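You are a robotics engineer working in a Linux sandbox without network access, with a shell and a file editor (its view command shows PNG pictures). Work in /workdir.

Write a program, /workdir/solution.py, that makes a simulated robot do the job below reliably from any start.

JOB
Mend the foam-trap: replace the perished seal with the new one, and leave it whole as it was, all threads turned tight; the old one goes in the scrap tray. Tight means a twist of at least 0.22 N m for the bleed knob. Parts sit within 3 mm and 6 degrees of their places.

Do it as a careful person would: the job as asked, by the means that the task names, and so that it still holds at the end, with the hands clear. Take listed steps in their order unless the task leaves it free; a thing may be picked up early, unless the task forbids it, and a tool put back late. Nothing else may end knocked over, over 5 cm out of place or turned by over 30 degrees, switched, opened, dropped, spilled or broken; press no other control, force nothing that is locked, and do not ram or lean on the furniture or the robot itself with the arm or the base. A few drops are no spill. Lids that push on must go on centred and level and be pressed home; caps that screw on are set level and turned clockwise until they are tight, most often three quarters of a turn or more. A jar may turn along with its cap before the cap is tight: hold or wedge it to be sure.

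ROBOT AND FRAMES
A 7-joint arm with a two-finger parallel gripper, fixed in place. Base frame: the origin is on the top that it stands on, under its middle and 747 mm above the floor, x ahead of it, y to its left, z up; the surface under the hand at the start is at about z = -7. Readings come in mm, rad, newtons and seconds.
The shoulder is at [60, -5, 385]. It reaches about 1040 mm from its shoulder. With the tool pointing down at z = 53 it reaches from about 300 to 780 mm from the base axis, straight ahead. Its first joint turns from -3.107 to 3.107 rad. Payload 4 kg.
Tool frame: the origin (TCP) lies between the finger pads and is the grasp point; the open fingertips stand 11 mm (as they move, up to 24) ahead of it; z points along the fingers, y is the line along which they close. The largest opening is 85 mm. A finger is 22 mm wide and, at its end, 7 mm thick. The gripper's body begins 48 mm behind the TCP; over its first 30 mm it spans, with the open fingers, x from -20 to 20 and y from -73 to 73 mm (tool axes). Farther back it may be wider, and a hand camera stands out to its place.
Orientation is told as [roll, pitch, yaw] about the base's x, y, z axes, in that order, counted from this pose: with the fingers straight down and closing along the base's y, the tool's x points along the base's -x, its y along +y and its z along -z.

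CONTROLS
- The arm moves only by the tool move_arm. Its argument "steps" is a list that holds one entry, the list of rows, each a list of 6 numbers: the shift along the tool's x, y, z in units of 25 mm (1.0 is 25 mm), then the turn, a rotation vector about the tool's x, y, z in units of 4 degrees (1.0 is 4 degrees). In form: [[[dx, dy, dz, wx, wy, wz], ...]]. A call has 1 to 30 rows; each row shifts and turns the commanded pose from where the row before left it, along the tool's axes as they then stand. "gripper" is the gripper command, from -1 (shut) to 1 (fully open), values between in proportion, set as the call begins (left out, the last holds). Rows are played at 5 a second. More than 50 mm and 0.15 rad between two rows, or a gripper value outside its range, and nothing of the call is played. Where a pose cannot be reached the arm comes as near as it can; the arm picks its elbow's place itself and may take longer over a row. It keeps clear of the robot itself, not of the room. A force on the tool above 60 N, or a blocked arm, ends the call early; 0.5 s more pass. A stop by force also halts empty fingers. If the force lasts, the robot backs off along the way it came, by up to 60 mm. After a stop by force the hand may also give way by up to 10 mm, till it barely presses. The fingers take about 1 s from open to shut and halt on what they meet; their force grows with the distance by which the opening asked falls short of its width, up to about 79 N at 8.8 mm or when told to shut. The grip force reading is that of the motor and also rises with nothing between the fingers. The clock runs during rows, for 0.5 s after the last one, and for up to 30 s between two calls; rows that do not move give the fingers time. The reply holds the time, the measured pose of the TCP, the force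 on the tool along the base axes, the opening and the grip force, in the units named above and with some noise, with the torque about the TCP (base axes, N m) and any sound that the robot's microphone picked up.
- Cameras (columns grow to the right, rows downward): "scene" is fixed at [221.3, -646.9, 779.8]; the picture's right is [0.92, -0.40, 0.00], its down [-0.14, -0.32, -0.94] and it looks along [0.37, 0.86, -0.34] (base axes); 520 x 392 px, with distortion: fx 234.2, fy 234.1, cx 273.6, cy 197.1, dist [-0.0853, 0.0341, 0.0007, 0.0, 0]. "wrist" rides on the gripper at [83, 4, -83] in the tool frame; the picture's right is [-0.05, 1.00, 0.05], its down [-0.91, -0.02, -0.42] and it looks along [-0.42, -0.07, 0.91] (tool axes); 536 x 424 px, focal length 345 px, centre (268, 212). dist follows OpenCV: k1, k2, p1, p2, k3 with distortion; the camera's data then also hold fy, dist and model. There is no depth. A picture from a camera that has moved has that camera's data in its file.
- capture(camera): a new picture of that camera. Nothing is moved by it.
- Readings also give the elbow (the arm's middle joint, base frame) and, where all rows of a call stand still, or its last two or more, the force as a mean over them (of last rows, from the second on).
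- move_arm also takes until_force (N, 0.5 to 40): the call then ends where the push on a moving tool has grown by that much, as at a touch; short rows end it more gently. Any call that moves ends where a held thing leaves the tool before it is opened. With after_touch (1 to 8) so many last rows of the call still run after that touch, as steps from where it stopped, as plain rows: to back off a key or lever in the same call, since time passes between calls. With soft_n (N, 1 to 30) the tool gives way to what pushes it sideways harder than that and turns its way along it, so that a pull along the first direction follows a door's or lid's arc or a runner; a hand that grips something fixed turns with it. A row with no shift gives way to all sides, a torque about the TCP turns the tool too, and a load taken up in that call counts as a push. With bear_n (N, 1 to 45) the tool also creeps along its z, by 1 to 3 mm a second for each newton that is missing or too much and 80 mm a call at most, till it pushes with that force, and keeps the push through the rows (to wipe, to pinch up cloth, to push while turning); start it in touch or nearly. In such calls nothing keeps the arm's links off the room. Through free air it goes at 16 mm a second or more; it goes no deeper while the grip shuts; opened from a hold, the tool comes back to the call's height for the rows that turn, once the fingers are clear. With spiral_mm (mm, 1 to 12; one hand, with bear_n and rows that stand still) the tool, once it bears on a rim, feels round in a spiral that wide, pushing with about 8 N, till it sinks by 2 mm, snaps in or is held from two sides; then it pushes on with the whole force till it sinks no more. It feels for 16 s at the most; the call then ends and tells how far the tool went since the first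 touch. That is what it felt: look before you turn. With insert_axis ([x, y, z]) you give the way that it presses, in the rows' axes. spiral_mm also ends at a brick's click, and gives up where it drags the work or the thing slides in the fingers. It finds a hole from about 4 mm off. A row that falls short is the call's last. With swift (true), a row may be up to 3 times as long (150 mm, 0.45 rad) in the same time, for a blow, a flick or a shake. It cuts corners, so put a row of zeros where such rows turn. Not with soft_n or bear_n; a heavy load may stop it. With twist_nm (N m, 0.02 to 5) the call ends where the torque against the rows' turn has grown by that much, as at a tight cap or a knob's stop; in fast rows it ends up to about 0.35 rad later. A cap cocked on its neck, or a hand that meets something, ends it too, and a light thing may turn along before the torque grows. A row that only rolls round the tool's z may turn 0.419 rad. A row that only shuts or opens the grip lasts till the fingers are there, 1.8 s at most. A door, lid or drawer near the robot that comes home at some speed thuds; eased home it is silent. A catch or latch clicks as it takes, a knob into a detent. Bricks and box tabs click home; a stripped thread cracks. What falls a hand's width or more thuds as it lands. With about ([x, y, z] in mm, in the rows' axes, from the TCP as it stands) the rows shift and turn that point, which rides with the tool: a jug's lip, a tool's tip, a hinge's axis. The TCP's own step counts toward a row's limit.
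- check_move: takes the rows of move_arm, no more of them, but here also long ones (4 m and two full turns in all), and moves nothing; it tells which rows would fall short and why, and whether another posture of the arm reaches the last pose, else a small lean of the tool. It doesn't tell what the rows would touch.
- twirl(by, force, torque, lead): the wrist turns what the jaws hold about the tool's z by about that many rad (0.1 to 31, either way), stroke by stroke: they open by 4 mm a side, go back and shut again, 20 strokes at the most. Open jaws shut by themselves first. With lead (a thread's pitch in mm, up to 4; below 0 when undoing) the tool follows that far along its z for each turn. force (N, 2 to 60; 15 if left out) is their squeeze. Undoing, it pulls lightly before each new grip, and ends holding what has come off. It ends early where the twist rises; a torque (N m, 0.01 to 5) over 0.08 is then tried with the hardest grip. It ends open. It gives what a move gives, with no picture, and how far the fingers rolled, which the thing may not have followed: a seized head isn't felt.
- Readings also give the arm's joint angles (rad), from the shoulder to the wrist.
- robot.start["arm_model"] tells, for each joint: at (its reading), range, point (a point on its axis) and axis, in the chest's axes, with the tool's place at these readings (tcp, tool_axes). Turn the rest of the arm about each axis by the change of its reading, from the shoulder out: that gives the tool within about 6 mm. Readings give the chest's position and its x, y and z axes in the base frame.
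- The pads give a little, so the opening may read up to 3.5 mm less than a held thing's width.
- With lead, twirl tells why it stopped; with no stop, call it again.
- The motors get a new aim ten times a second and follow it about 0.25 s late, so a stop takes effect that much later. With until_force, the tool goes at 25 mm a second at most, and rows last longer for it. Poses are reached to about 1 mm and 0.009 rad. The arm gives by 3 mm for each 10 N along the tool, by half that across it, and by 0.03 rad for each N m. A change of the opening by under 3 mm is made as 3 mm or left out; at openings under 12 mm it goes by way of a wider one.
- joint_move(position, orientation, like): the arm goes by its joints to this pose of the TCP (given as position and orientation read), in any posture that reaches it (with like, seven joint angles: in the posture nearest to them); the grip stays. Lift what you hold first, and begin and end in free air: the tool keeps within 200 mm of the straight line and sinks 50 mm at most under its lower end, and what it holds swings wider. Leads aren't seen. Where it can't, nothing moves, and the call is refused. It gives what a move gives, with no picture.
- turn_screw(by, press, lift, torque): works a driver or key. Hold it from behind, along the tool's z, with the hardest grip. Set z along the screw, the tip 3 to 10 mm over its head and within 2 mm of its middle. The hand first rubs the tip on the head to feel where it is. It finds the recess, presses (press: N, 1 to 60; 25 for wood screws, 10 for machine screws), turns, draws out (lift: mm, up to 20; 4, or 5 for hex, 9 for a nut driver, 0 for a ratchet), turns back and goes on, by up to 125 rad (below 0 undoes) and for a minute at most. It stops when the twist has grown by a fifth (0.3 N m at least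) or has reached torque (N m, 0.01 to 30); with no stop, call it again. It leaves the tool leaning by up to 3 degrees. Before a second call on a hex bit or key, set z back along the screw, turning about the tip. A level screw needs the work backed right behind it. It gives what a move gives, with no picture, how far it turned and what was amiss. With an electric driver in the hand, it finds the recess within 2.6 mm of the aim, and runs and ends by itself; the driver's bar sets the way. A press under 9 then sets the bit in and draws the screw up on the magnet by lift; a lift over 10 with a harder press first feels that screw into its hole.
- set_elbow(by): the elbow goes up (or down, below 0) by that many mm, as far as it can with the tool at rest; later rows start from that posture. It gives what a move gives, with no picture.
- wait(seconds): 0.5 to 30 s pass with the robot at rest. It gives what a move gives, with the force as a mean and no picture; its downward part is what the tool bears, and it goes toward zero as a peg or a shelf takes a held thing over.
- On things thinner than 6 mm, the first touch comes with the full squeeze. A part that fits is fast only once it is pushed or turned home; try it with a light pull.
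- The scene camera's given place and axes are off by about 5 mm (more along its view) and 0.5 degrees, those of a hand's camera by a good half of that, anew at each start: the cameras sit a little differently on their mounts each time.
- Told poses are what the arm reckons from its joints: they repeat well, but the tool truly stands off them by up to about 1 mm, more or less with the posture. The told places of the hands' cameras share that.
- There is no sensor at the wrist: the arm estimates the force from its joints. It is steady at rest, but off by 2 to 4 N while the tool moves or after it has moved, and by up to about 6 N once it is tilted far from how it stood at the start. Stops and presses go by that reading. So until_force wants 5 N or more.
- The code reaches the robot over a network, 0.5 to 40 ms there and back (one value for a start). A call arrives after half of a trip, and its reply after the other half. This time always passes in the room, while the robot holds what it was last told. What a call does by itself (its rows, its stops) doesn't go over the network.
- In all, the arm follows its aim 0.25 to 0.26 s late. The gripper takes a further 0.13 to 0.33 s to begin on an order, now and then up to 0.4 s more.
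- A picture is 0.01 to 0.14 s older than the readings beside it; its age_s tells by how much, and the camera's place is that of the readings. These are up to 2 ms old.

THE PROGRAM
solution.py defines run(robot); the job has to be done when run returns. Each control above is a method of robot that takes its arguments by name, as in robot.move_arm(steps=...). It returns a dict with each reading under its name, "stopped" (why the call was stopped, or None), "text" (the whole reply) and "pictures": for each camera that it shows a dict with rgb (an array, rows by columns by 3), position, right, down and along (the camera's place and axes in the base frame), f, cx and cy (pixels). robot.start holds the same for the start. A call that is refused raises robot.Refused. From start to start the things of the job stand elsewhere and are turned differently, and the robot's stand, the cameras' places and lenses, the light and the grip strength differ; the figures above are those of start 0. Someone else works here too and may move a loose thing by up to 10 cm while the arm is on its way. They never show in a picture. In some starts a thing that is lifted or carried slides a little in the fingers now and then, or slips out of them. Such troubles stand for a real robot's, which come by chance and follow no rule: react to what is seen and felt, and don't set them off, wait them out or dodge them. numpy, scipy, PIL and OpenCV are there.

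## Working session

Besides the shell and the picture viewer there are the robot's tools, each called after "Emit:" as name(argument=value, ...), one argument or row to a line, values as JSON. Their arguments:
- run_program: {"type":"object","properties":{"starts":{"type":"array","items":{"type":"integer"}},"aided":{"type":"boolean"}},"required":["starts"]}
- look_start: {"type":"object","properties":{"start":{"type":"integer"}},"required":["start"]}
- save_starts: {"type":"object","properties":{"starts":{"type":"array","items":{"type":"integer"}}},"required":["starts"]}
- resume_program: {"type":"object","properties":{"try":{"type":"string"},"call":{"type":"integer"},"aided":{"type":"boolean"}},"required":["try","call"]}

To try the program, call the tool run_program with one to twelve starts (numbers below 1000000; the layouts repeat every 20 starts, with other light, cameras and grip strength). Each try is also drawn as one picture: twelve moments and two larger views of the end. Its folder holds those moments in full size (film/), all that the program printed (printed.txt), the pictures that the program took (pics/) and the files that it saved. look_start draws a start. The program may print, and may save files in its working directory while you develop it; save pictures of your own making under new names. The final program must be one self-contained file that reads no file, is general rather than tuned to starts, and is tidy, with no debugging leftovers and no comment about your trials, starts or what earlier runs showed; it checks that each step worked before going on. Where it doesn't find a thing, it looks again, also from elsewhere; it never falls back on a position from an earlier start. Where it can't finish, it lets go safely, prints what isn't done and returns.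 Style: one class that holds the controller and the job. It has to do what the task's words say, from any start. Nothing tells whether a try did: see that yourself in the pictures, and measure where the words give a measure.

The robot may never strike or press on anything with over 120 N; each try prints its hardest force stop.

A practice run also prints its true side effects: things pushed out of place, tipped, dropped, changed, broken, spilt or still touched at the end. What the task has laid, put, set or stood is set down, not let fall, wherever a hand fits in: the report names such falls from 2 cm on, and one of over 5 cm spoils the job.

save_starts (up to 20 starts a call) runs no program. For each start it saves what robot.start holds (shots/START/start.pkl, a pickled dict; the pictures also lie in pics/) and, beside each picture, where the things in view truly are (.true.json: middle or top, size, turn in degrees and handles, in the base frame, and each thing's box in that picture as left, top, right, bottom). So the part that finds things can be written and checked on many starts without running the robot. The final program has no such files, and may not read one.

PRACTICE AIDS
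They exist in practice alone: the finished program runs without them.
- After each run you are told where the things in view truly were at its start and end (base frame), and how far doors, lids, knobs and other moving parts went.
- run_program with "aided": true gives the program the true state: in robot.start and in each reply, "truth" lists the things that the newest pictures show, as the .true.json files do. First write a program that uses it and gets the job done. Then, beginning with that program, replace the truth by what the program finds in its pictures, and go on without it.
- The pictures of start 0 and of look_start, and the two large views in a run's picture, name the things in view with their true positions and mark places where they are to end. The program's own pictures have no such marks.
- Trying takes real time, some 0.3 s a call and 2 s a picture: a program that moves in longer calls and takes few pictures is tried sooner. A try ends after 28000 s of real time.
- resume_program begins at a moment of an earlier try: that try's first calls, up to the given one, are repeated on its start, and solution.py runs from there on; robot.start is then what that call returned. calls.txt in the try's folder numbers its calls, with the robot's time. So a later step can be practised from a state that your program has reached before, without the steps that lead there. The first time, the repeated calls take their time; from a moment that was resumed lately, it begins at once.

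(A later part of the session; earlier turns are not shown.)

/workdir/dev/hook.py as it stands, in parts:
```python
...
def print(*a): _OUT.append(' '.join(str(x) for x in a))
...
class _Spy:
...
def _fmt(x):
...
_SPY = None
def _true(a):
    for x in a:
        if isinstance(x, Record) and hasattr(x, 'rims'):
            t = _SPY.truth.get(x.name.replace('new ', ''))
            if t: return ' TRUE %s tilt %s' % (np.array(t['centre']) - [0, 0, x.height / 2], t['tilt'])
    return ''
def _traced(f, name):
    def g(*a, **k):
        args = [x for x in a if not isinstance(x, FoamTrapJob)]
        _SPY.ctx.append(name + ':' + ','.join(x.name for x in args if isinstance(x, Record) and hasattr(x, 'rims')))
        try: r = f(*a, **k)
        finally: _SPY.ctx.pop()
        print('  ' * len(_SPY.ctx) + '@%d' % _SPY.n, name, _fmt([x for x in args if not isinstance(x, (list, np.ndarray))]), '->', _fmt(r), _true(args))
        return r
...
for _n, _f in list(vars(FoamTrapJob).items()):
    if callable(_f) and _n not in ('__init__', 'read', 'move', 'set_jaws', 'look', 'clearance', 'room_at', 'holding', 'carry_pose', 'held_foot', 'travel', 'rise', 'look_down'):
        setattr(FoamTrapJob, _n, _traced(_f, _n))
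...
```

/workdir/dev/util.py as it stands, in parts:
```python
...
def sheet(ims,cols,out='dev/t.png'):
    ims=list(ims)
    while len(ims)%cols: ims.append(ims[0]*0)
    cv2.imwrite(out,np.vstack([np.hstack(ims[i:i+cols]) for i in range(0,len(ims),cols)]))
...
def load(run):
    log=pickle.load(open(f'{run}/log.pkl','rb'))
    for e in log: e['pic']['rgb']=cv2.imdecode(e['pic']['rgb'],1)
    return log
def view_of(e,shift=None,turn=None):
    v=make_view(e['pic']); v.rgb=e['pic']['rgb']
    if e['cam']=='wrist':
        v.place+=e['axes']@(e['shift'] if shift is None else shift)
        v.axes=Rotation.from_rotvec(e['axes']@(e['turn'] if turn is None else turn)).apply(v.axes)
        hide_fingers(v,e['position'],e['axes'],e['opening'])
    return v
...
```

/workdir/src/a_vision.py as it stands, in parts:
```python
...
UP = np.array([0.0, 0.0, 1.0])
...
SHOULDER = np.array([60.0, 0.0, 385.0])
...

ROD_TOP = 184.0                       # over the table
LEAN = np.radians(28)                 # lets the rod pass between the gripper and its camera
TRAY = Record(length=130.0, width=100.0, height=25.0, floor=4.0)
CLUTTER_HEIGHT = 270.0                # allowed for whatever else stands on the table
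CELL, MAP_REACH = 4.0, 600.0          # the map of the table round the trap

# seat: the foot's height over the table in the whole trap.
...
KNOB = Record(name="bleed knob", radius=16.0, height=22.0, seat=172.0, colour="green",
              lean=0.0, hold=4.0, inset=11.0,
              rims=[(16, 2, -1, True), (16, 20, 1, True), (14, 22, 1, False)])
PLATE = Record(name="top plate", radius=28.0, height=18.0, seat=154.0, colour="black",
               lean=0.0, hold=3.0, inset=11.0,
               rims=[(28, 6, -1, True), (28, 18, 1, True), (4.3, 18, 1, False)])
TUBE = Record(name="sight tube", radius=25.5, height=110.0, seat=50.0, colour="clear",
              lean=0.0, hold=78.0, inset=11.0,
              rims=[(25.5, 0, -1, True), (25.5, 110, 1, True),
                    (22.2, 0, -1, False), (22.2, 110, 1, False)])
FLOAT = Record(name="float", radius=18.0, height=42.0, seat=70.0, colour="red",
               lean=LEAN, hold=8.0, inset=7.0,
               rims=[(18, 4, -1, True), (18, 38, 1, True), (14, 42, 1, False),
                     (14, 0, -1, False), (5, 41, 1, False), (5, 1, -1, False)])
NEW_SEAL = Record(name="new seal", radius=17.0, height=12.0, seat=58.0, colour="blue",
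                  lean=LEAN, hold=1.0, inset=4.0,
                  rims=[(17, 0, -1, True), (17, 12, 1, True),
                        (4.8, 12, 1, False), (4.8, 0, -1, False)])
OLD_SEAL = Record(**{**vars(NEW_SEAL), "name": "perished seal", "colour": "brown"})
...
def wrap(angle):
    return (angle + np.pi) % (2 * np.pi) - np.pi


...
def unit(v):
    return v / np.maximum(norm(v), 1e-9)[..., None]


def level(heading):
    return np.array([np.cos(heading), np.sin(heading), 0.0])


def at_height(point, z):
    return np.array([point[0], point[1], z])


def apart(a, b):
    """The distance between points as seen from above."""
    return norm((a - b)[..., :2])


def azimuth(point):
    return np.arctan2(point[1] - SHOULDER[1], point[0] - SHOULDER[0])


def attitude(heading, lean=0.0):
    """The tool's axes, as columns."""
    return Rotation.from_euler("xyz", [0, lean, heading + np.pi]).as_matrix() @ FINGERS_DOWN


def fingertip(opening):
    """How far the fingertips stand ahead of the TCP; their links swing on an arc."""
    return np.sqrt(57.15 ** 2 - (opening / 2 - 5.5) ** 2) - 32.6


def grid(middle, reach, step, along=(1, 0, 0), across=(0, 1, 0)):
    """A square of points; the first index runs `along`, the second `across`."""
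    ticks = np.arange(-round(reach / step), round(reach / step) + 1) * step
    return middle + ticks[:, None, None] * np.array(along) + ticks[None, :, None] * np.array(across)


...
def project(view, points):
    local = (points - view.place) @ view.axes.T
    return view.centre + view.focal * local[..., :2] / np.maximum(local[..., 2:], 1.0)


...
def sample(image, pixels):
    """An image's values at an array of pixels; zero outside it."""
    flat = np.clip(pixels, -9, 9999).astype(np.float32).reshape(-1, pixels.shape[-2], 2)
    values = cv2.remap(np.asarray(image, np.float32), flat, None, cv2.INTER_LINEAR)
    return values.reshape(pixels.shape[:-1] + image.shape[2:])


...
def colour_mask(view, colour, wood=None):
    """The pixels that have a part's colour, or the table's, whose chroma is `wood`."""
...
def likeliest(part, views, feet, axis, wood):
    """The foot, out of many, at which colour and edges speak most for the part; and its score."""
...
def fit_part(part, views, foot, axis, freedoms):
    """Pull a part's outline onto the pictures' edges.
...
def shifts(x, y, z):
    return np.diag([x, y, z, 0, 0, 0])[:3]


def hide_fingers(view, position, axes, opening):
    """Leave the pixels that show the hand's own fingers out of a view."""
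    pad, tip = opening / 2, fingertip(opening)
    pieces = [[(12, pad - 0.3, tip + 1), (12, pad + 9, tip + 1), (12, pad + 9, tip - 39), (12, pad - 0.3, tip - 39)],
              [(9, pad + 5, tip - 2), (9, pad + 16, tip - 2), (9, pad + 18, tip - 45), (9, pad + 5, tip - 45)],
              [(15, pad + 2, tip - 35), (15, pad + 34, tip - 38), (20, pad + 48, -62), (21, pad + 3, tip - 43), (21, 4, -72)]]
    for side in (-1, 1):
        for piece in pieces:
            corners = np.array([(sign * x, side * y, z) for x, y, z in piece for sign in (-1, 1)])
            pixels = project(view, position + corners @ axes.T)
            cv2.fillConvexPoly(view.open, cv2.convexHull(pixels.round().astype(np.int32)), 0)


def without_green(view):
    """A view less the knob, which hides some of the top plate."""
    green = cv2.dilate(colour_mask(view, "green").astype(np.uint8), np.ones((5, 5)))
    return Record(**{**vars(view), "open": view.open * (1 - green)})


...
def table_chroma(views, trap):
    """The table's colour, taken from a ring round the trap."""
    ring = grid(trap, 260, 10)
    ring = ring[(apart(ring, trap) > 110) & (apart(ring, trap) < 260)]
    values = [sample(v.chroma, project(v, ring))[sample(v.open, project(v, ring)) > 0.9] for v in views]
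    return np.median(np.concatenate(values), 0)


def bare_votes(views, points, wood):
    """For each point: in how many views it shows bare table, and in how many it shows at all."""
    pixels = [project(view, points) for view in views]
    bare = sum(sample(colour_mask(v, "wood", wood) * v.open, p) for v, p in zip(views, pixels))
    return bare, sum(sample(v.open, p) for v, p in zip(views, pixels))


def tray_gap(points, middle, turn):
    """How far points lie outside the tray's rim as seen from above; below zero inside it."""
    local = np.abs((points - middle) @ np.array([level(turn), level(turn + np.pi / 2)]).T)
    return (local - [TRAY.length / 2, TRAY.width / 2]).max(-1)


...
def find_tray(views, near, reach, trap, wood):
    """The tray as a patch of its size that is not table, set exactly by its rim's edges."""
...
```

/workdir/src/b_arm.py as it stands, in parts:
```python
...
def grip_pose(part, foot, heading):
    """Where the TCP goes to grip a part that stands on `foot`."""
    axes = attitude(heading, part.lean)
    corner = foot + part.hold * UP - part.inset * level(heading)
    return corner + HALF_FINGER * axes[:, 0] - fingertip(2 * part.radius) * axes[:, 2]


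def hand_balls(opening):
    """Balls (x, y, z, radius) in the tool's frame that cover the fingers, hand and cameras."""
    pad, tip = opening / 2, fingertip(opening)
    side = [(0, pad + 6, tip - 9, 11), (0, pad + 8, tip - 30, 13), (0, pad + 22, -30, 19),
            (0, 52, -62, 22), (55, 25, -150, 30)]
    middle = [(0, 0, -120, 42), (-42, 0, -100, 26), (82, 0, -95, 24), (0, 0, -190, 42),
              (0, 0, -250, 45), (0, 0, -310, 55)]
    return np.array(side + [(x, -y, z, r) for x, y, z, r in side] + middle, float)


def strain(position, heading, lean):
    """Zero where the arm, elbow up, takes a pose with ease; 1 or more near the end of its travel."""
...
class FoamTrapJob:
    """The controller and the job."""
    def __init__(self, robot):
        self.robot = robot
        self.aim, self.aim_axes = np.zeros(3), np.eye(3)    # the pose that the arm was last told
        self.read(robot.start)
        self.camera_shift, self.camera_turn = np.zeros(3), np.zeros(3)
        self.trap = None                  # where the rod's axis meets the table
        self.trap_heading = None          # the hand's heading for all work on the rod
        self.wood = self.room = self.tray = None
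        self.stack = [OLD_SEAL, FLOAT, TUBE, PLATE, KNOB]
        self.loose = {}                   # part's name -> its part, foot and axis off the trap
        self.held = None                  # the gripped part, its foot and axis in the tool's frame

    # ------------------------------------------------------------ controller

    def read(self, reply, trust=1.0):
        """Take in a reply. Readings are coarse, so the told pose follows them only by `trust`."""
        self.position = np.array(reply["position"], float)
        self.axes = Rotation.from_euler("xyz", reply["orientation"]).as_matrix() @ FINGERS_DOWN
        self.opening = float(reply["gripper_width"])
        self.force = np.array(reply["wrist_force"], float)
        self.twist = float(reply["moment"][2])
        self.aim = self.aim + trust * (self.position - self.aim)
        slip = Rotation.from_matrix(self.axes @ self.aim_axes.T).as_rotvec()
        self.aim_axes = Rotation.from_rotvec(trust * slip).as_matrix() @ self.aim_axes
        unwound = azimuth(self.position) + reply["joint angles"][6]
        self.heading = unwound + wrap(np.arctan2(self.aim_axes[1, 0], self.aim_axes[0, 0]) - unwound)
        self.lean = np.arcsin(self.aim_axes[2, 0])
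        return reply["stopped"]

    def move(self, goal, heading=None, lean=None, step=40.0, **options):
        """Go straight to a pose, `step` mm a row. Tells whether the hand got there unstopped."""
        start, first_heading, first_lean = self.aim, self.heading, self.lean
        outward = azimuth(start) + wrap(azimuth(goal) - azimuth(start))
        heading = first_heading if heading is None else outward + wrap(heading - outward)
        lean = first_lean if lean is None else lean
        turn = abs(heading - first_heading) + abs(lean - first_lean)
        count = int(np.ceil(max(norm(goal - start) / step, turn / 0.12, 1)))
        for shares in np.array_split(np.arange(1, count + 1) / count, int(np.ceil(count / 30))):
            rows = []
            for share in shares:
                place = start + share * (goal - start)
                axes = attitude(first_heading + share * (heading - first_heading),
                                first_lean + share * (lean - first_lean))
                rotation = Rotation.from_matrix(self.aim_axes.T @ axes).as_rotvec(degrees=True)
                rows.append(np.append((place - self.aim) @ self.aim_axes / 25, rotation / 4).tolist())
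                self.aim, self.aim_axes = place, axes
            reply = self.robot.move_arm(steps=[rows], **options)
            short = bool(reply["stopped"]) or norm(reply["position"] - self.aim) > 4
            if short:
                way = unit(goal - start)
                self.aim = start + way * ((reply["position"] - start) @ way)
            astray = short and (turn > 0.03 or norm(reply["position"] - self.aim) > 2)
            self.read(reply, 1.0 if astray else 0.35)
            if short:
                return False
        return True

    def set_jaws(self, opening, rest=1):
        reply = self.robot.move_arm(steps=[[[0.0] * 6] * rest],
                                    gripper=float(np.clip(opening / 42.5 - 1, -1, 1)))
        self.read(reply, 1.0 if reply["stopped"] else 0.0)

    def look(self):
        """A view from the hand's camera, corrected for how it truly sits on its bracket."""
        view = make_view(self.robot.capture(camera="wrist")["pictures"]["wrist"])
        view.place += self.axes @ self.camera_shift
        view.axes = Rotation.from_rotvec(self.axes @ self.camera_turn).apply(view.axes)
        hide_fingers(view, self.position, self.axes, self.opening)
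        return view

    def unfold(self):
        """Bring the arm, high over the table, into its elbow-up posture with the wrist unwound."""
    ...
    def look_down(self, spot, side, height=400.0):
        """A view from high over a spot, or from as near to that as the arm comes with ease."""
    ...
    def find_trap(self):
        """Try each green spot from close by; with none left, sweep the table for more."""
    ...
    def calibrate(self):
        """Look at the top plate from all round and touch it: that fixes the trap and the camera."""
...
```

View /workdir/dev/t.png

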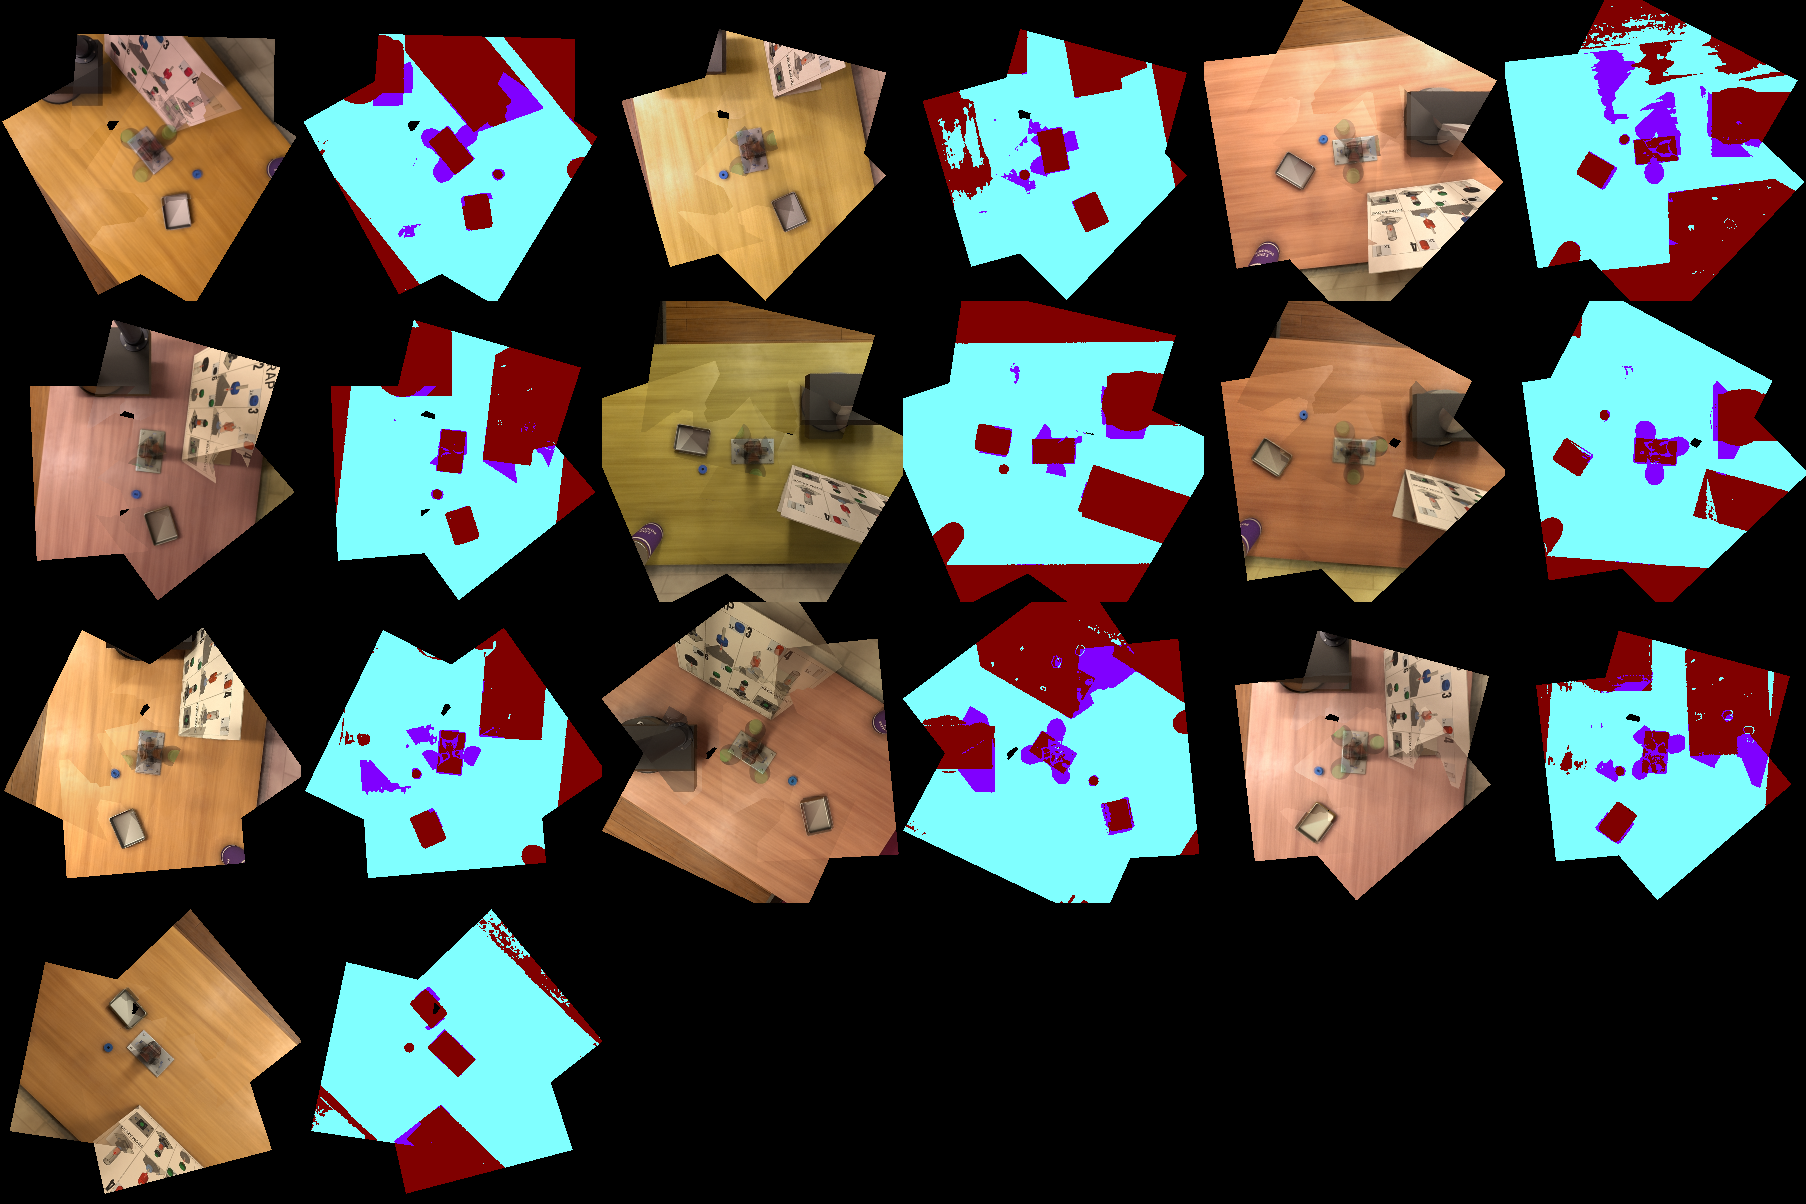

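```bash
cd /workdir && python - <<'E'
v=open('src/a_vision.py').read()
a=v.index('def hide_fingers'); b=v.index('def without_green')
v=v[:a]+'''def hide(view, corners):
    """Leave the pixels that show a convex body out of a view."""
    cv2.fillConvexPoly(view.open, cv2.convexHull(project(view, corners).round().astype(np.int32)), 0)


def hide_fingers(view, position, axes, opening):
    pad, tip = opening / 2, fingertip(opening)
    pieces = [[(12, pad + y, tip + z) for y in (-0.3, 9) for z in (1, -39)],
              [(9, pad + 5, tip - 2), (9, pad + 16, tip - 2), (9, pad + 18, tip - 45), (9, pad + 5, tip - 45)],
              [(15, pad + 2, tip - 35), (15, pad + 34, tip - 38), (20, pad + 48, -62),
               (21, pad + 3, tip - 43), (21, 4, -72)]]
    for side in (-1, 1):
        for piece in pieces:
            corners = np.array([(sign * x, side * y, z) for x, y, z in piece for sign in (-1, 1)])
            hide(view, position + corners @ axes.T)


'''+v[b:]
v=v.replace('''def tray_gap(''','''def clutter_map(views, cells, wood):
    """The cells that no view shows as table, or that some view shows as a sharp foreign edge."""
    clutter = bare_votes(views, cells, wood)[0] < 0.5
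    for view in views:
        sharp = ndimage.maximum_filter(view.edges[..., 0] + view.edges[..., 2], 9) > 0.04 ** 2
        clutter |= sample((sharp & ~colour_mask(view, "wood", wood)) * view.open, project(view, cells)) > 0.5
    return clutter


def tray_gap(''')
v=v.replace('''def grid(middle''','''def circle(middle, radius):
    return middle + radius * np.array([level(angle) for angle in np.arange(8) * np.pi / 4])


def grid(middle''')
v=v.replace('''ROD_TOP = 184.0                       # over the table
''','''ROD_TOP = 184.0                       # over the table
THREAD = Record(pitch=1.25, length=7.5)
BODY = [(95.0, 10.0), (65.0, 50.0), (4.0, ROD_TOP)]    # the trap's fixed part as (radius, height)
TIGHT = 0.5                           # N m; well over the 0.22 asked, as the arm feels twist coarsely
SQUEEZE = 6.5                         # the jaws are asked for this much less than a part's width
''')
open('src/a_vision.py','w').write(v)
s=open('src/b_arm.py').read()
s=s.replace('''        self.lean = np.arcsin(self.aim_axes[2, 0])
        return reply["stopped"]
''','''        self.lean = np.arcsin(self.aim_axes[2, 0])
        if self.held and not self.grips(self.held.part):
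            self.held = None
            raise InterruptedError("it left the fingers")
        return reply["stopped"] or ""

    def grips(self, part):
        return 2 - SQUEEZE < self.opening - 2 * part.radius < 2
''')
s=s.replace('''        outward = azimuth(start) + wrap(azimuth(goal) - azimuth(start))
        heading = first_heading if heading is None else outward + wrap(heading - outward)
''','''        heading = first_heading if heading is None else self.unwound(goal, heading)
''')
s=s.replace('''    def move(self''','''    def unwound(self, goal, heading):
        """A heading in the turn that the wrist reaches without running into its stop."""
        outward = azimuth(self.aim) + wrap(azimuth(goal) - azimuth(self.aim))
        return outward + wrap(heading - outward)

    def move(self''')
open('src/b_arm.py','w').write(s)
E
cat > src/c_job.py <<'E'

    def sweep(self, middle):
        """Ever wider sets of views of the table round a point."""
        for reach, sides in ((150, (1.75, 0, -1.75)), (330, (-1.9, -0.95, 0, 0.95, 1.9))):
            yield [self.look_down(middle + reach * level(azimuth(middle) + side), side) for side in sides]

    def survey(self):
        """Find the tray and the new seal, and map how much room the rest of the table leaves."""
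        views = []
        for more in self.sweep(self.trap):
            for view in more:
                hide(view, np.vstack([circle(self.trap, 70), circle(self.trap + 200 * UP, 34)]))
            views += more
            self.wood = table_chroma(views, self.trap)
            if self.spot_tray(views, self.trap, 480) and self.spot(NEW_SEAL, views, self.trap, 480):
                break
        else:
            raise RuntimeError("the new seal or the scrap tray was not found")
        cells = grid(self.trap, MAP_REACH, CELL)
        known = ((apart(cells, self.trap) < 115) | (apart(cells, self.loose[NEW_SEAL.name].foot) < 35)
                 | (tray_gap(cells, self.tray.middle, self.tray.turn) < 25))
        seen = bare_votes(views, cells, self.wood)[1] > 0.5
        known |= ndimage.binary_fill_holes(seen) & ~seen
        clutter = ndimage.binary_opening(clutter_map(views, cells, self.wood) & ~known, np.ones((3, 3)))
        self.room = ndimage.distance_transform_edt(~clutter) * CELL

    def spot_tray(self, views, near, reach):
        tray = find_tray(views, near, reach, self.trap, self.wood)
        if tray.score > 0.25:
            self.tray = tray
        return tray.score > 0.25

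    def spot(self, part, views, near, reach):
        """Look for a part on the table or in the tray, and note its place if it is there."""
        feet = grid(at_height(near, self.trap[2]), reach, 2.5 if reach > 150 else 1.2)
        feet[..., 2] += TRAY.floor * (tray_gap(feet, self.tray.middle, self.tray.turn) < 0)
        foot, score = likeliest(part, views, feet, UP, self.wood)
        fit = fit_part(part, views, foot, UP, shifts(4, 4, 0.3))
        found = score > 0.15 and fit.match > 0.35
        if found:
            self.loose[part.name] = Record(part=part, foot=fit.foot, axis=fit.axis)
        return found

    def spot_on_rod(self, part, views):
        """How far over its seat a part is seen on the rod; None if it is not there."""
        feet = np.array([grid(self.trap + z * UP, 2, 1) for z in np.arange(part.seat - 2, part.seat + 14)])
        foot, score = likeliest(part, views, feet, UP, self.wood)
        fit = fit_part(part, views, foot, UP, shifts(1, 1, 4))
        return fit.foot[2] - self.trap[2] - part.seat if score > 0.15 and fit.match > 0.35 else None

    def search(self, part):
        """Find a part again that is not where it was."""
        near = self.loose.pop(part.name).foot if part.name in self.loose else self.aim
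        if part in self.stack:
            self.stack.remove(part)
        for views in self.sweep(near):
            if self.spot(part, views, near, 480):
                return
            if self.spot_on_rod(part, views) is not None:
                self.stack.append(part)
                return
        raise RuntimeError(f"the {part.name} is lost")

    # ------------------------------------------------------------ keeping clear

    def room_at(self, points):
        return sample(self.room, ((points - self.trap)[..., 1::-1] + MAP_REACH) / CELL)

    def balls(self, position, heading, lean, opening):
        """The hand at a pose, and what it holds, as balls in the base frame."""
        balls = hand_balls(opening)
        if self.held:
            part = self.held.part
            balls = np.vstack([balls, np.append(self.held.foot + part.radius * 0.7 * self.held.axis, part.radius)])
        return np.column_stack([position + balls[:, :3] @ attitude(heading, lean).T, balls[:, 3]])

    def clearance(self, balls, target=None):
        """The least gap between balls and the things on the table, other than a part reached for."""
        middles = balls[..., :3]
        things = [(self.room_at(middles), CLUTTER_HEIGHT),
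                  (np.abs(tray_gap(middles, self.tray.middle, self.tray.turn)), TRAY.height)]
        if target not in self.stack:
            tiers = BODY + [(part.radius, part.seat + part.height) for part in self.stack]
            things += [(apart(middles, self.trap) - radius, top) for radius, top in tiers]
        things += [(apart(middles, thing.foot) - thing.part.radius, thing.part.height)
                   for thing in self.loose.values() if thing.part is not target]
        rise = middles[..., 2] - self.trap[2]
        return min((np.maximum(beside, rise - top) - balls[..., 3]).min() for beside, top in things)

    def best_heading(self, part, foot):
        """The heading for a grip that leaves the hand most room and strains the arm least."""
        def cost(side):
            heading = azimuth(foot) + side
            position = grip_pose(part, foot, heading)
            gap = self.clearance(self.balls(position, heading, part.lean, gape(part)), part)
            effort = max(strain(position + rise * UP, heading, part.lean) for rise in (0, 150))
            return effort + max(0.0, 30 - gap) / 30 + 0.05 * abs(side)

        return azimuth(foot) + min(np.linspace(-2.6, 2.6, 27), key=cost)

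    def free_spot(self):
        """A place near the trap, in easy reach, with room all round."""
        spots = grid(self.trap, 320, 10)
        gaps = [self.room_at(spots) - 130, apart(spots, self.trap) - 175,
                tray_gap(spots, self.tray.middle, self.tray.turn) - 90]
        gaps += [apart(spots, thing.foot) - 115 for thing in self.loose.values()]
        merit = (np.minimum(gaps, 0).sum(0) - np.maximum(np.abs(apart(spots, SHOULDER) - 490) - 110, 0)
                 - (apart(spots, self.trap) / 110) ** 4)
        return spots.reshape(-1, 3)[merit.argmax()]

    def travel(self, goal, heading, lean):
        """Go up, across and down to a pose, as low as leaves room under the hand."""
        for again in (False, True):
            if again:
                self.move(at_height(self.aim, max(self.aim[2], 380)))
                self.unfold()
            path = zip(np.linspace(at_height(self.aim, 0), at_height(goal, 0), 21),
                       np.linspace(self.heading, self.unwound(goal, heading), 21),
                       np.linspace(self.lean, lean, 21))
            balls = np.vstack([self.balls(*pose, self.opening) for pose in path])
            height = max(self.aim[2], goal[2])
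            while height < 400 and self.clearance(balls + [0, 0, height, 0]) < 10:
                height += 10
            if ((height < self.aim[2] + 1 or self.move(at_height(self.aim, height)))
                    and self.move(at_height(goal, height), heading, lean)
                    and (height < goal[2] + 0.1 or self.move(goal))):
                return
        raise RuntimeError("the arm does not reach where it has to")

    # ------------------------------------------------------------ taking a part

    def grip(self, part, foot, heading):
        """Come down round a part from right above it, and close on it."""
        if not self.move(grip_pose(part, foot, heading), step=5.0, until_force=10):
            raise InterruptedError("the fingers met something on their way to it")
        self.set_jaws(2 * part.radius - SQUEEZE)
        self.note_grip(part, foot)

    def note_grip(self, part, foot):
        if not self.grips(part):
            raise InterruptedError("the fingers missed it")
        self.held = Record(part=part, foot=(foot - self.aim) @ self.aim_axes * [1, 0, 1],
                           axis=unit(UP @ self.aim_axes * [1, 0, 1]))

    def inspect_grip(self):
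        """See how the held part sits in the fingers; it can only slide and tip between them."""
        part, views = self.held.part, [self.look()]
        forward, sideways, down = self.axes.T
        freedoms = [[*4 * forward, 0, 0, 0], [*4 * down, 0, 0, 0], [0, 0, 0, *0.1 * sideways],
                    [*0.5 * sideways, 0, 0, 0]]
        foot, axis = self.position + self.axes @ self.held.foot, self.axes @ self.held.axis
        fit = fit_part(part, views, foot, axis, freedoms)
        guesses = []
        for tip in np.radians(np.arange(-32, 33, 4)):
            tipped = Rotation.from_rotvec(tip * sideways).apply(axis)
            feet = grid(foot + (part.hold + 8) * (axis - tipped), 16, 1, forward, down)
            guesses.append((*likeliest(part, views, feet, tipped, self.wood), tipped))
        foot, _, axis = max(guesses, key=lambda guess: guess[1])
        other = fit_part(part, views, foot, axis, freedoms)
        if other.match > fit.match + 0.08:
            fit = other
        if fit.match > 0.35:
            self.held.foot = (fit.foot - self.position) @ self.axes * [1, 0, 1]
            self.held.axis = unit(fit.axis @ self.axes * [1, 0, 1])

    def carry_pose(self, foot, heading):
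        """The hand's pose that stands the held part upright on `foot`."""
        lean = np.arctan2(self.held.axis[0], -self.held.axis[2])
        return foot - attitude(heading, lean) @ self.held.foot, heading, lean

    def held_height(self):
        """How high over the table the held part's foot is."""
        return (self.position + self.axes @ self.held.foot - self.trap)[2]

    def unscrew(self, heading):
        """Turn the knob off its thread, seeing between the turns that it rises."""
        for _ in range(9):
            rise = self.spot_on_rod(KNOB, [self.look()])
            if rise is None:
                raise InterruptedError("it is not on the rod")
            self.move(grip_pose(KNOB, self.trap + (KNOB.seat + rise) * UP, heading), heading, 0.0, step=15)
            if "come off" in self.read(self.robot.twirl(by=-20, force=50, torque=1.5, lead=-THREAD.pitch)):
                self.note_grip(KNOB, self.position - (fingertip(self.opening) + KNOB.hold) * UP)
                return
        raise RuntimeError("the bleed knob does not come off")

    def take_off(self, part):
        """Draw the topmost part off the rod."""
        foot = self.trap + part.seat * UP
        heading = self.headings[part.seat] = self.best_heading(part, foot)
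        self.set_jaws(gape(part))
        self.travel(grip_pose(part, self.trap + (ROD_TOP + 25 - part.hold) * UP, heading), heading, part.lean)
        if part is KNOB:
            self.unscrew(heading)
        else:
            self.grip(part, foot, heading)
        if not self.move(self.aim + (ROD_TOP + 20 - self.held_height()) * UP, step=10):
            raise InterruptedError("it sticks on the rod")
        self.stack.remove(part)

    def pick_up(self, part):
        """Take a part from the table, once a look from right above finds it under the fingers."""
        for _ in range(6):
            foot = self.loose[part.name].foot
            heading = self.best_heading(part, foot)
            above = (part.height - part.hold + 22) * UP
            self.set_jaws(gape(part))
            self.travel(grip_pose(part, foot + above, heading), heading, part.lean)
            if not self.spot(part, [self.look()], foot, 120):
                self.search(part)
            elif apart(self.loose[part.name].foot, foot) < 6:
                foot = self.loose[part.name].foot
                self.move(grip_pose(part, foot + above - 12 * UP, heading))
                self.grip(part, foot, heading)
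                del self.loose[part.name]
                self.move(self.aim + 30 * UP, step=15)
                return
        raise RuntimeError(f"the {part.name} could not be reached")

    # ------------------------------------------------------------ putting a part

    def let_go(self):
        """Open the fingers and draw them up clear of the part."""
        part, self.held = self.held.part, None
        self.set_jaws(gape(part))
        self.move(self.aim + (part.height - part.hold + 22) * UP, step=15)

    def set_down(self, part, foot, heading):
        """Lower the held part till it stands, let go, and see that it stays."""
        self.move(*self.carry_pose(foot + 12 * UP, heading), step=10)
        touched = not self.move(self.aim - 16 * UP, step=2.0, until_force=6)
        if touched and abs(self.held_height() - (foot - self.trap)[2]) > 2:
            self.inspect_grip()
        if not touched or abs(self.held_height() - (foot - self.trap)[2]) > 2.5:
            raise InterruptedError("it found no footing")
        self.loose[part.name] = Record(part=part, foot=foot, axis=UP)
        self.let_go()
        if not self.spot(part, [self.look()], foot, 30):
            raise InterruptedError("it did not stay where it was put")

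    def park(self, part):
        foot = self.free_spot()
        heading = self.best_heading(part, foot)
        self.travel(*self.carry_pose(foot + 35 * UP, heading))
        self.inspect_grip()
        self.set_down(part, foot, heading)

    def scrap(self, part):
        """Lay a part in the tray, once a look from right above finds the tray under it."""
        for _ in range(6):
            foot = self.tray.middle + TRAY.floor * UP
            heading = self.best_heading(part, foot)
            self.travel(*self.carry_pose(foot + 45 * UP, heading))
            if not self.spot_tray([self.look()], foot, 120):
                if not any(self.spot_tray(views, foot, 300) for views in self.sweep(foot)):
                    break
            elif apart(self.tray.middle, foot) < 10:
                self.inspect_grip()
                self.set_down(part, foot, heading)
                return
        raise RuntimeError("the scrap tray is lost")

    def fit(self, part):
        """Thread a part onto the rod and down to its seat, feeling round where it catches."""
        heading = self.headings[part.seat]
        rest = part.seat + (THREAD.length if part is KNOB else 0)
        self.travel(*self.carry_pose(self.trap + (ROD_TOP + 20) * UP, heading))
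        self.inspect_grip()
        height = ROD_TOP + 1
        for offset in np.vstack([[0, 0, 0], circle(0, 1.5), circle(0, 2.8)]):
            self.move(*self.carry_pose(self.trap + offset + (height + 3) * UP, heading), step=8)
            for depth, step, force in ((ROD_TOP - 6, 2.0, 7), (rest + 10, 5.0, 10), (rest - 4, 2.0, 10)):
                way = depth - self.held_height()
                if way < 0 and not self.move(self.aim + way * UP, step=step, until_force=force):
                    break
            if abs(self.held_height() - rest) > 1.5:
                self.inspect_grip()
            height = self.held_height()
            if abs(height - rest) < 2:
                break
            self.move(self.aim + 3 * UP)
        else:
            raise InterruptedError("it does not go down to its seat")
        self.let_go()
        self.stack.append(part)
        rise = self.spot_on_rod(part, [self.look()])
        self.move(at_height(self.aim, max(self.aim[2], self.trap[2] + ROD_TOP + 45)), step=20)
        if rise is None or part.seat + rise > rest + 3:
            raise InterruptedError("it is not seen on its seat")

    def tighten(self):
        """Turn the knob down till it takes the twist and is seen to sit on the top plate."""
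        heading, stop = self.headings[KNOB.seat], ""
        for _ in range(9):
            rise = self.spot_on_rod(KNOB, [self.look()])
            if rise is None:
                raise InterruptedError("it is not on the rod")
            if "rose to the torque" in stop and rise < 1.5:
                self.set_jaws(gape(KNOB))
                return
            self.move(grip_pose(KNOB, self.trap + (KNOB.seat + rise) * UP, heading), heading, 0.0, step=15)
            stop = self.read(self.robot.twirl(by=20, force=30, torque=TIGHT, lead=THREAD.pitch))
        raise InterruptedError("it does not turn tight")

    def screw_on(self, part):
        self.fit(part)
        self.tighten()

    # ------------------------------------------------------------ the job

    def transfer(self, part, put):
        """Take a part and put it somewhere; after a setback, find it and start afresh."""
        aside = False
        for _ in range(8):
            try:
                if aside:
                    self.move(at_height(self.aim, self.aim[2] + ROD_TOP + 20 - self.held_height()), step=10)
                    self.park(part)
                (self.take_off if part in self.stack else self.pick_up)(part)
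                put(part)
                return
            except InterruptedError as setback:
                print(f"The {part.name}: {setback}; trying again.")
                aside = self.held is not None
                if not aside:
                    self.set_jaws(gape(part))
                    self.search(part)
        raise RuntimeError(f"the {part.name} could not be put in its place")

    def mend(self):
        self.find_trap()
        self.calibrate()
        self.set_jaws(85)
        self.survey()
        for part in (KNOB, PLATE, TUBE, FLOAT):
            self.transfer(part, self.park)
        self.transfer(OLD_SEAL, self.scrap)
        for part in (NEW_SEAL, FLOAT, TUBE, PLATE):
            self.transfer(part, self.fit)
        self.transfer(KNOB, self.screw_on)
        self.move(at_height(self.aim, 380))
E
python - <<'E'
s=open('/workdir/src/b_arm.py').read()
s=s.replace('''        self.trap_heading = None          # the hand's heading for all work on the rod
''','''        self.headings = {}                # seat -> the hand's heading for the part that sits there
''')
s=s.replace('''def hand_balls''','''def gape(part):
    """The opening with which the fingers come and go."""
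    return min(2 * part.radius + 22, 85.0)


def hand_balls''')
open('/workdir/src/b_arm.py','w').write(s)
h=open('/workdir/dev/hook.py').read()
h=h.replace("'holding', 'carry_pose', 'held_foot', 'travel', 'rise', 'look_down'","'grips', 'carry_pose', 'held_height', 'travel', 'balls', 'look_down', 'unwound', 'sweep'")
h=h.replace('''        print('  ' * len(_SPY.ctx) + '@%d' % _SPY.n, name,''','''        if name in ('inspect_grip', 'note_grip'): print('  ' * len(_SPY.ctx) + '@ HELD', _fmt(a[0].held), 'lean %.1f' % np.degrees(np.arctan2(a[0].held.axis[0], -a[0].held.axis[2])), 'base', a[0].position + a[0].axes @ a[0].held.foot, _true([a[0].held.part]))
        if not (name == 'likeliest' and _SPY.ctx and _SPY.ctx[-1].startswith('inspect')): print('  ' * len(_SPY.ctx) + '@%d' % _SPY.n, name,''')
open('/workdir/dev/hook.py','w').write(h)
E
cd /workdir; cat > dev/main2.py <<'E'
def _main(job):
    job.mend()
E
cat > dev/build.sh <<'E'
cd /workdir; cat src/a_vision.py src/b_arm.py src/c_job.py dev/hook.py dev/${1:-main2}.py > solution.py; python -c "import solution"; python -m pyflakes solution.py 2>/dev/null | grep -v redefin
E
sh dev/build.sh; python - <<'E'
import sys; sys.path.insert(0,'/workdir/dev'); sys.path.insert(0,'/workdir')
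from util import *
import solution as S
ims=[]
class R: pass
for run in sorted(glob.glob('runs/010_*')):
    log=load(run); es=[e for e in log if not e['ctx']][:3]; views=[view_of(e) for e in es]
    r=R(); r.start=pickle.load(open('shots/0/start.pkl','rb')); r.Refused=Exception
    S._SPY=S._Spy(r); j=S.FoamTrapJob(r); j.trap=es[0]['trap']; j.sweep=lambda m:[views]; j.survey()
    cells=grid(j.trap,MAP_REACH,CELL); bare,seen=bare_votes(views,cells,j.wood)
    rgb=(sum(sample(v.rgb*v.open[...,None],project(v,cells)) for v in views)/np.maximum(seen,1e-3)[...,None])[...,::-1].astype(np.uint8).copy()
    rgb[j.room==0,0]=255
    out=[]
    for p in (S.KNOB,S.PLATE,S.TUBE,S.FLOAT):
        h0=j.best_heading(p,j.trap+p.seat*UP); j.stack.remove(p)
        f=j.free_spot(); h=j.best_heading(p,f); j.loose[p.name]=Record(part=p,foot=f,axis=UP)
        c=((f-j.trap)[1::-1]+MAP_REACH)/CELL; cv2.circle(rgb,tuple(c.astype(int)),int(p.radius/CELL),(0,0,255),-1)
        out.append('%.1f>r%.0f d%.0f %.1f'%(h0-azimuth(j.trap),apart(f,SHOULDER),apart(f,j.trap),h-azimuth(f)))
    h=j.best_heading(S.OLD_SEAL,j.tray.middle)
    print(run,out,'tray side %.1f strain %.2f'%(h-azimuth(j.tray.middle),S.strain(S.grip_pose(S.OLD_SEAL,j.tray.middle+200*UP,h),h,LEAN)))
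    ims.append(rgb)
sheet(ims,5)
E
```

```text
Traceback (most recent call last):
  File "<stdin>", line 9, in <module>
  File "/workdir/solution.py", line 458, in __init__
    self.read(robot.start)
    ~~~~~~~~~^^^^^^^^^^^^^
  File "/workdir/solution.py", line 482, in read
    if self.held and not self.grips(self.held.part):
       ^^^^^^^^^
AttributeError: 'FoamTrapJob' object has no attribute 'held'
```

View /workdir/dev/t.png

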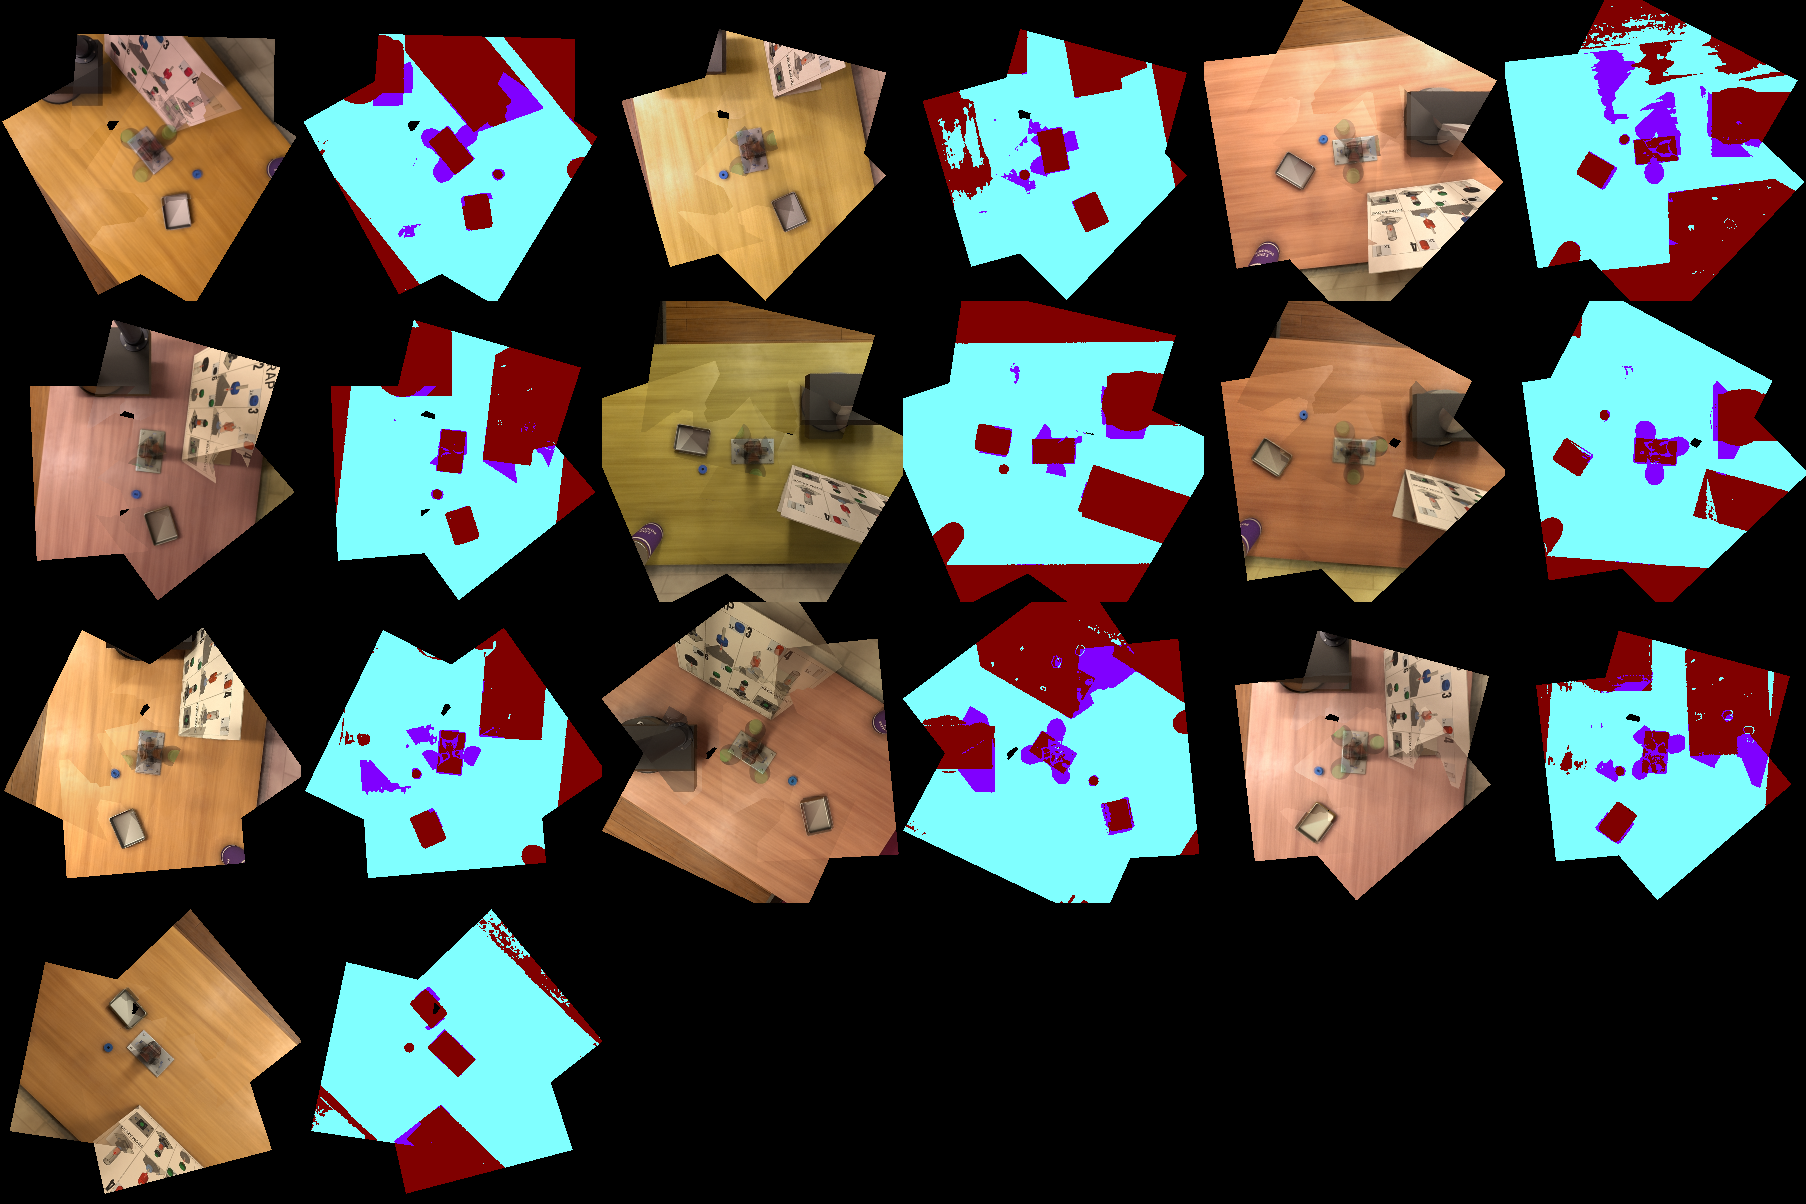

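```bash
cd /workdir; python - <<'E'
s=open('/workdir/src/b_arm.py').read()
s=s.replace('''        self.read(robot.start)
''','').replace('''its foot and axis in the tool's frame
''','''its foot and axis in the tool's frame
        self.read(robot.start)
''')
open('/workdir/src/b_arm.py','w').write(s)
E
sh dev/build.sh; cat > dev/t4.py <<'E'
import sys; sys.path.insert(0,'/workdir')
from util import *
import solution as S
ims=[]
class R: pass
for run in sorted(glob.glob('runs/%s_*'%sys.argv[1])):
    log=load(run); es=[e for e in log if not e['ctx'] or e['ctx'][-1].startswith('survey')][:3]; views=[view_of(e) for e in es]
    r=R(); r.start=pickle.load(open('shots/0/start.pkl','rb')); r.Refused=Exception
    S._SPY=S._Spy(r); j=S.FoamTrapJob(r); j.trap=es[0]['trap']; j.sweep=lambda m:[views]; j.survey()
    cells=grid(j.trap,MAP_REACH,CELL); bare,seen=bare_votes(views,cells,j.wood)
    rgb=(sum(sample(v.rgb*v.open[...,None],project(v,cells)) for v in views)/np.maximum(seen,1e-3)[...,None])[...,::-1].astype(np.uint8).copy()
    rgb[j.room==0,0]=255
    out=[]
    for p in (S.KNOB,S.PLATE,S.TUBE,S.FLOAT):
        h0=j.best_heading(p,j.trap+p.seat*UP); j.stack.remove(p)
        f=j.free_spot(); h=j.best_heading(p,f); j.loose[p.name]=Record(part=p,foot=f,axis=UP)
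        c=((f-j.trap)[1::-1]+MAP_REACH)/CELL; cv2.circle(rgb,tuple(c.astype(int)),int(p.radius/CELL),(0,0,255),-1)
        out.append('%.1f>r%.0f d%.0f %.1f'%(h0-azimuth(j.trap),apart(f,SHOULDER),apart(f,j.trap),h-azimuth(f)))
    h=j.best_heading(S.OLD_SEAL,j.tray.middle)
    print(run,out,'tray side %.1f strain %.2f'%(h-azimuth(j.tray.middle),S.strain(S.grip_pose(S.OLD_SEAL,j.tray.middle+200*UP,h),h,LEAN)))
    ims.append(rgb)
sheet(ims,5)
E
python dev/t4.py 010
```

```text
runs/010_start21 ['0.0>r394 d175 0.8', '0.0>r517 d177 -1.4', '0.0>r494 d264 0.0', '1.4>r383 d291 0.6'] tray side 0.8 strain 0.00
runs/010_start22 ['0.0>r507 d175 0.4', '0.0>r597 d175 0.0', '0.0>r590 d192 0.0', '-1.4>r567 d258 1.8'] tray side 0.8 strain 0.00
runs/010_start24 ['0.0>r459 d175 0.0', '0.0>r429 d194 -0.4', '0.0>r532 d246 0.0', '1.8>r515 d272 1.4'] tray side 1.0 strain 0.00
runs/010_start25 ['0.0>r382 d194 0.0', '0.0>r502 d280 0.0', '0.0>r493 d162 0.0', '1.8>r599 d264 1.8'] tray side 1.0 strain 0.00
runs/010_start26 ['0.0>r489 d175 0.0', '0.0>r389 d188 -0.2', '0.0>r511 d252 0.0', '1.8>r509 d269 -1.6'] tray side 1.2 strain 0.00
runs/010_start28 ['0.0>r508 d175 0.0', '0.0>r384 d175 -0.4', '0.0>r444 d175 0.0', '-1.8>r502 d175 1.4'] tray side 0.8 strain 0.00
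runs/010_start30 ['0.0>r549 d175 0.0', '0.0>r404 d175 -0.8', '0.0>r600 d175 0.0', '1.4>r535 d260 -1.4'] tray side -0.8 strain 0.00
runs/010_start32 ['0.0>r587 d175 0.0', '0.0>r399 d175 -0.8', '0.0>r509 d202 0.0', '1.6>r483 d280 1.6'] tray side 0.8 strain 0.00
runs/010_start35 ['0.0>r532 d175 0.0', '0.0>r493 d173 -0.6', '0.0>r604 d263 0.0', '1.8>r450 d272 -2.2'] tray side 1.0 strain 0.00
runs/010_start39 ['0.0>r542 d175 0.8', '0.0>r426 d210 0.4', '0.0>r613 d175 0.0', '-1.0>r407 d259 1.8'] tray side -0.8 strain 0.34
```

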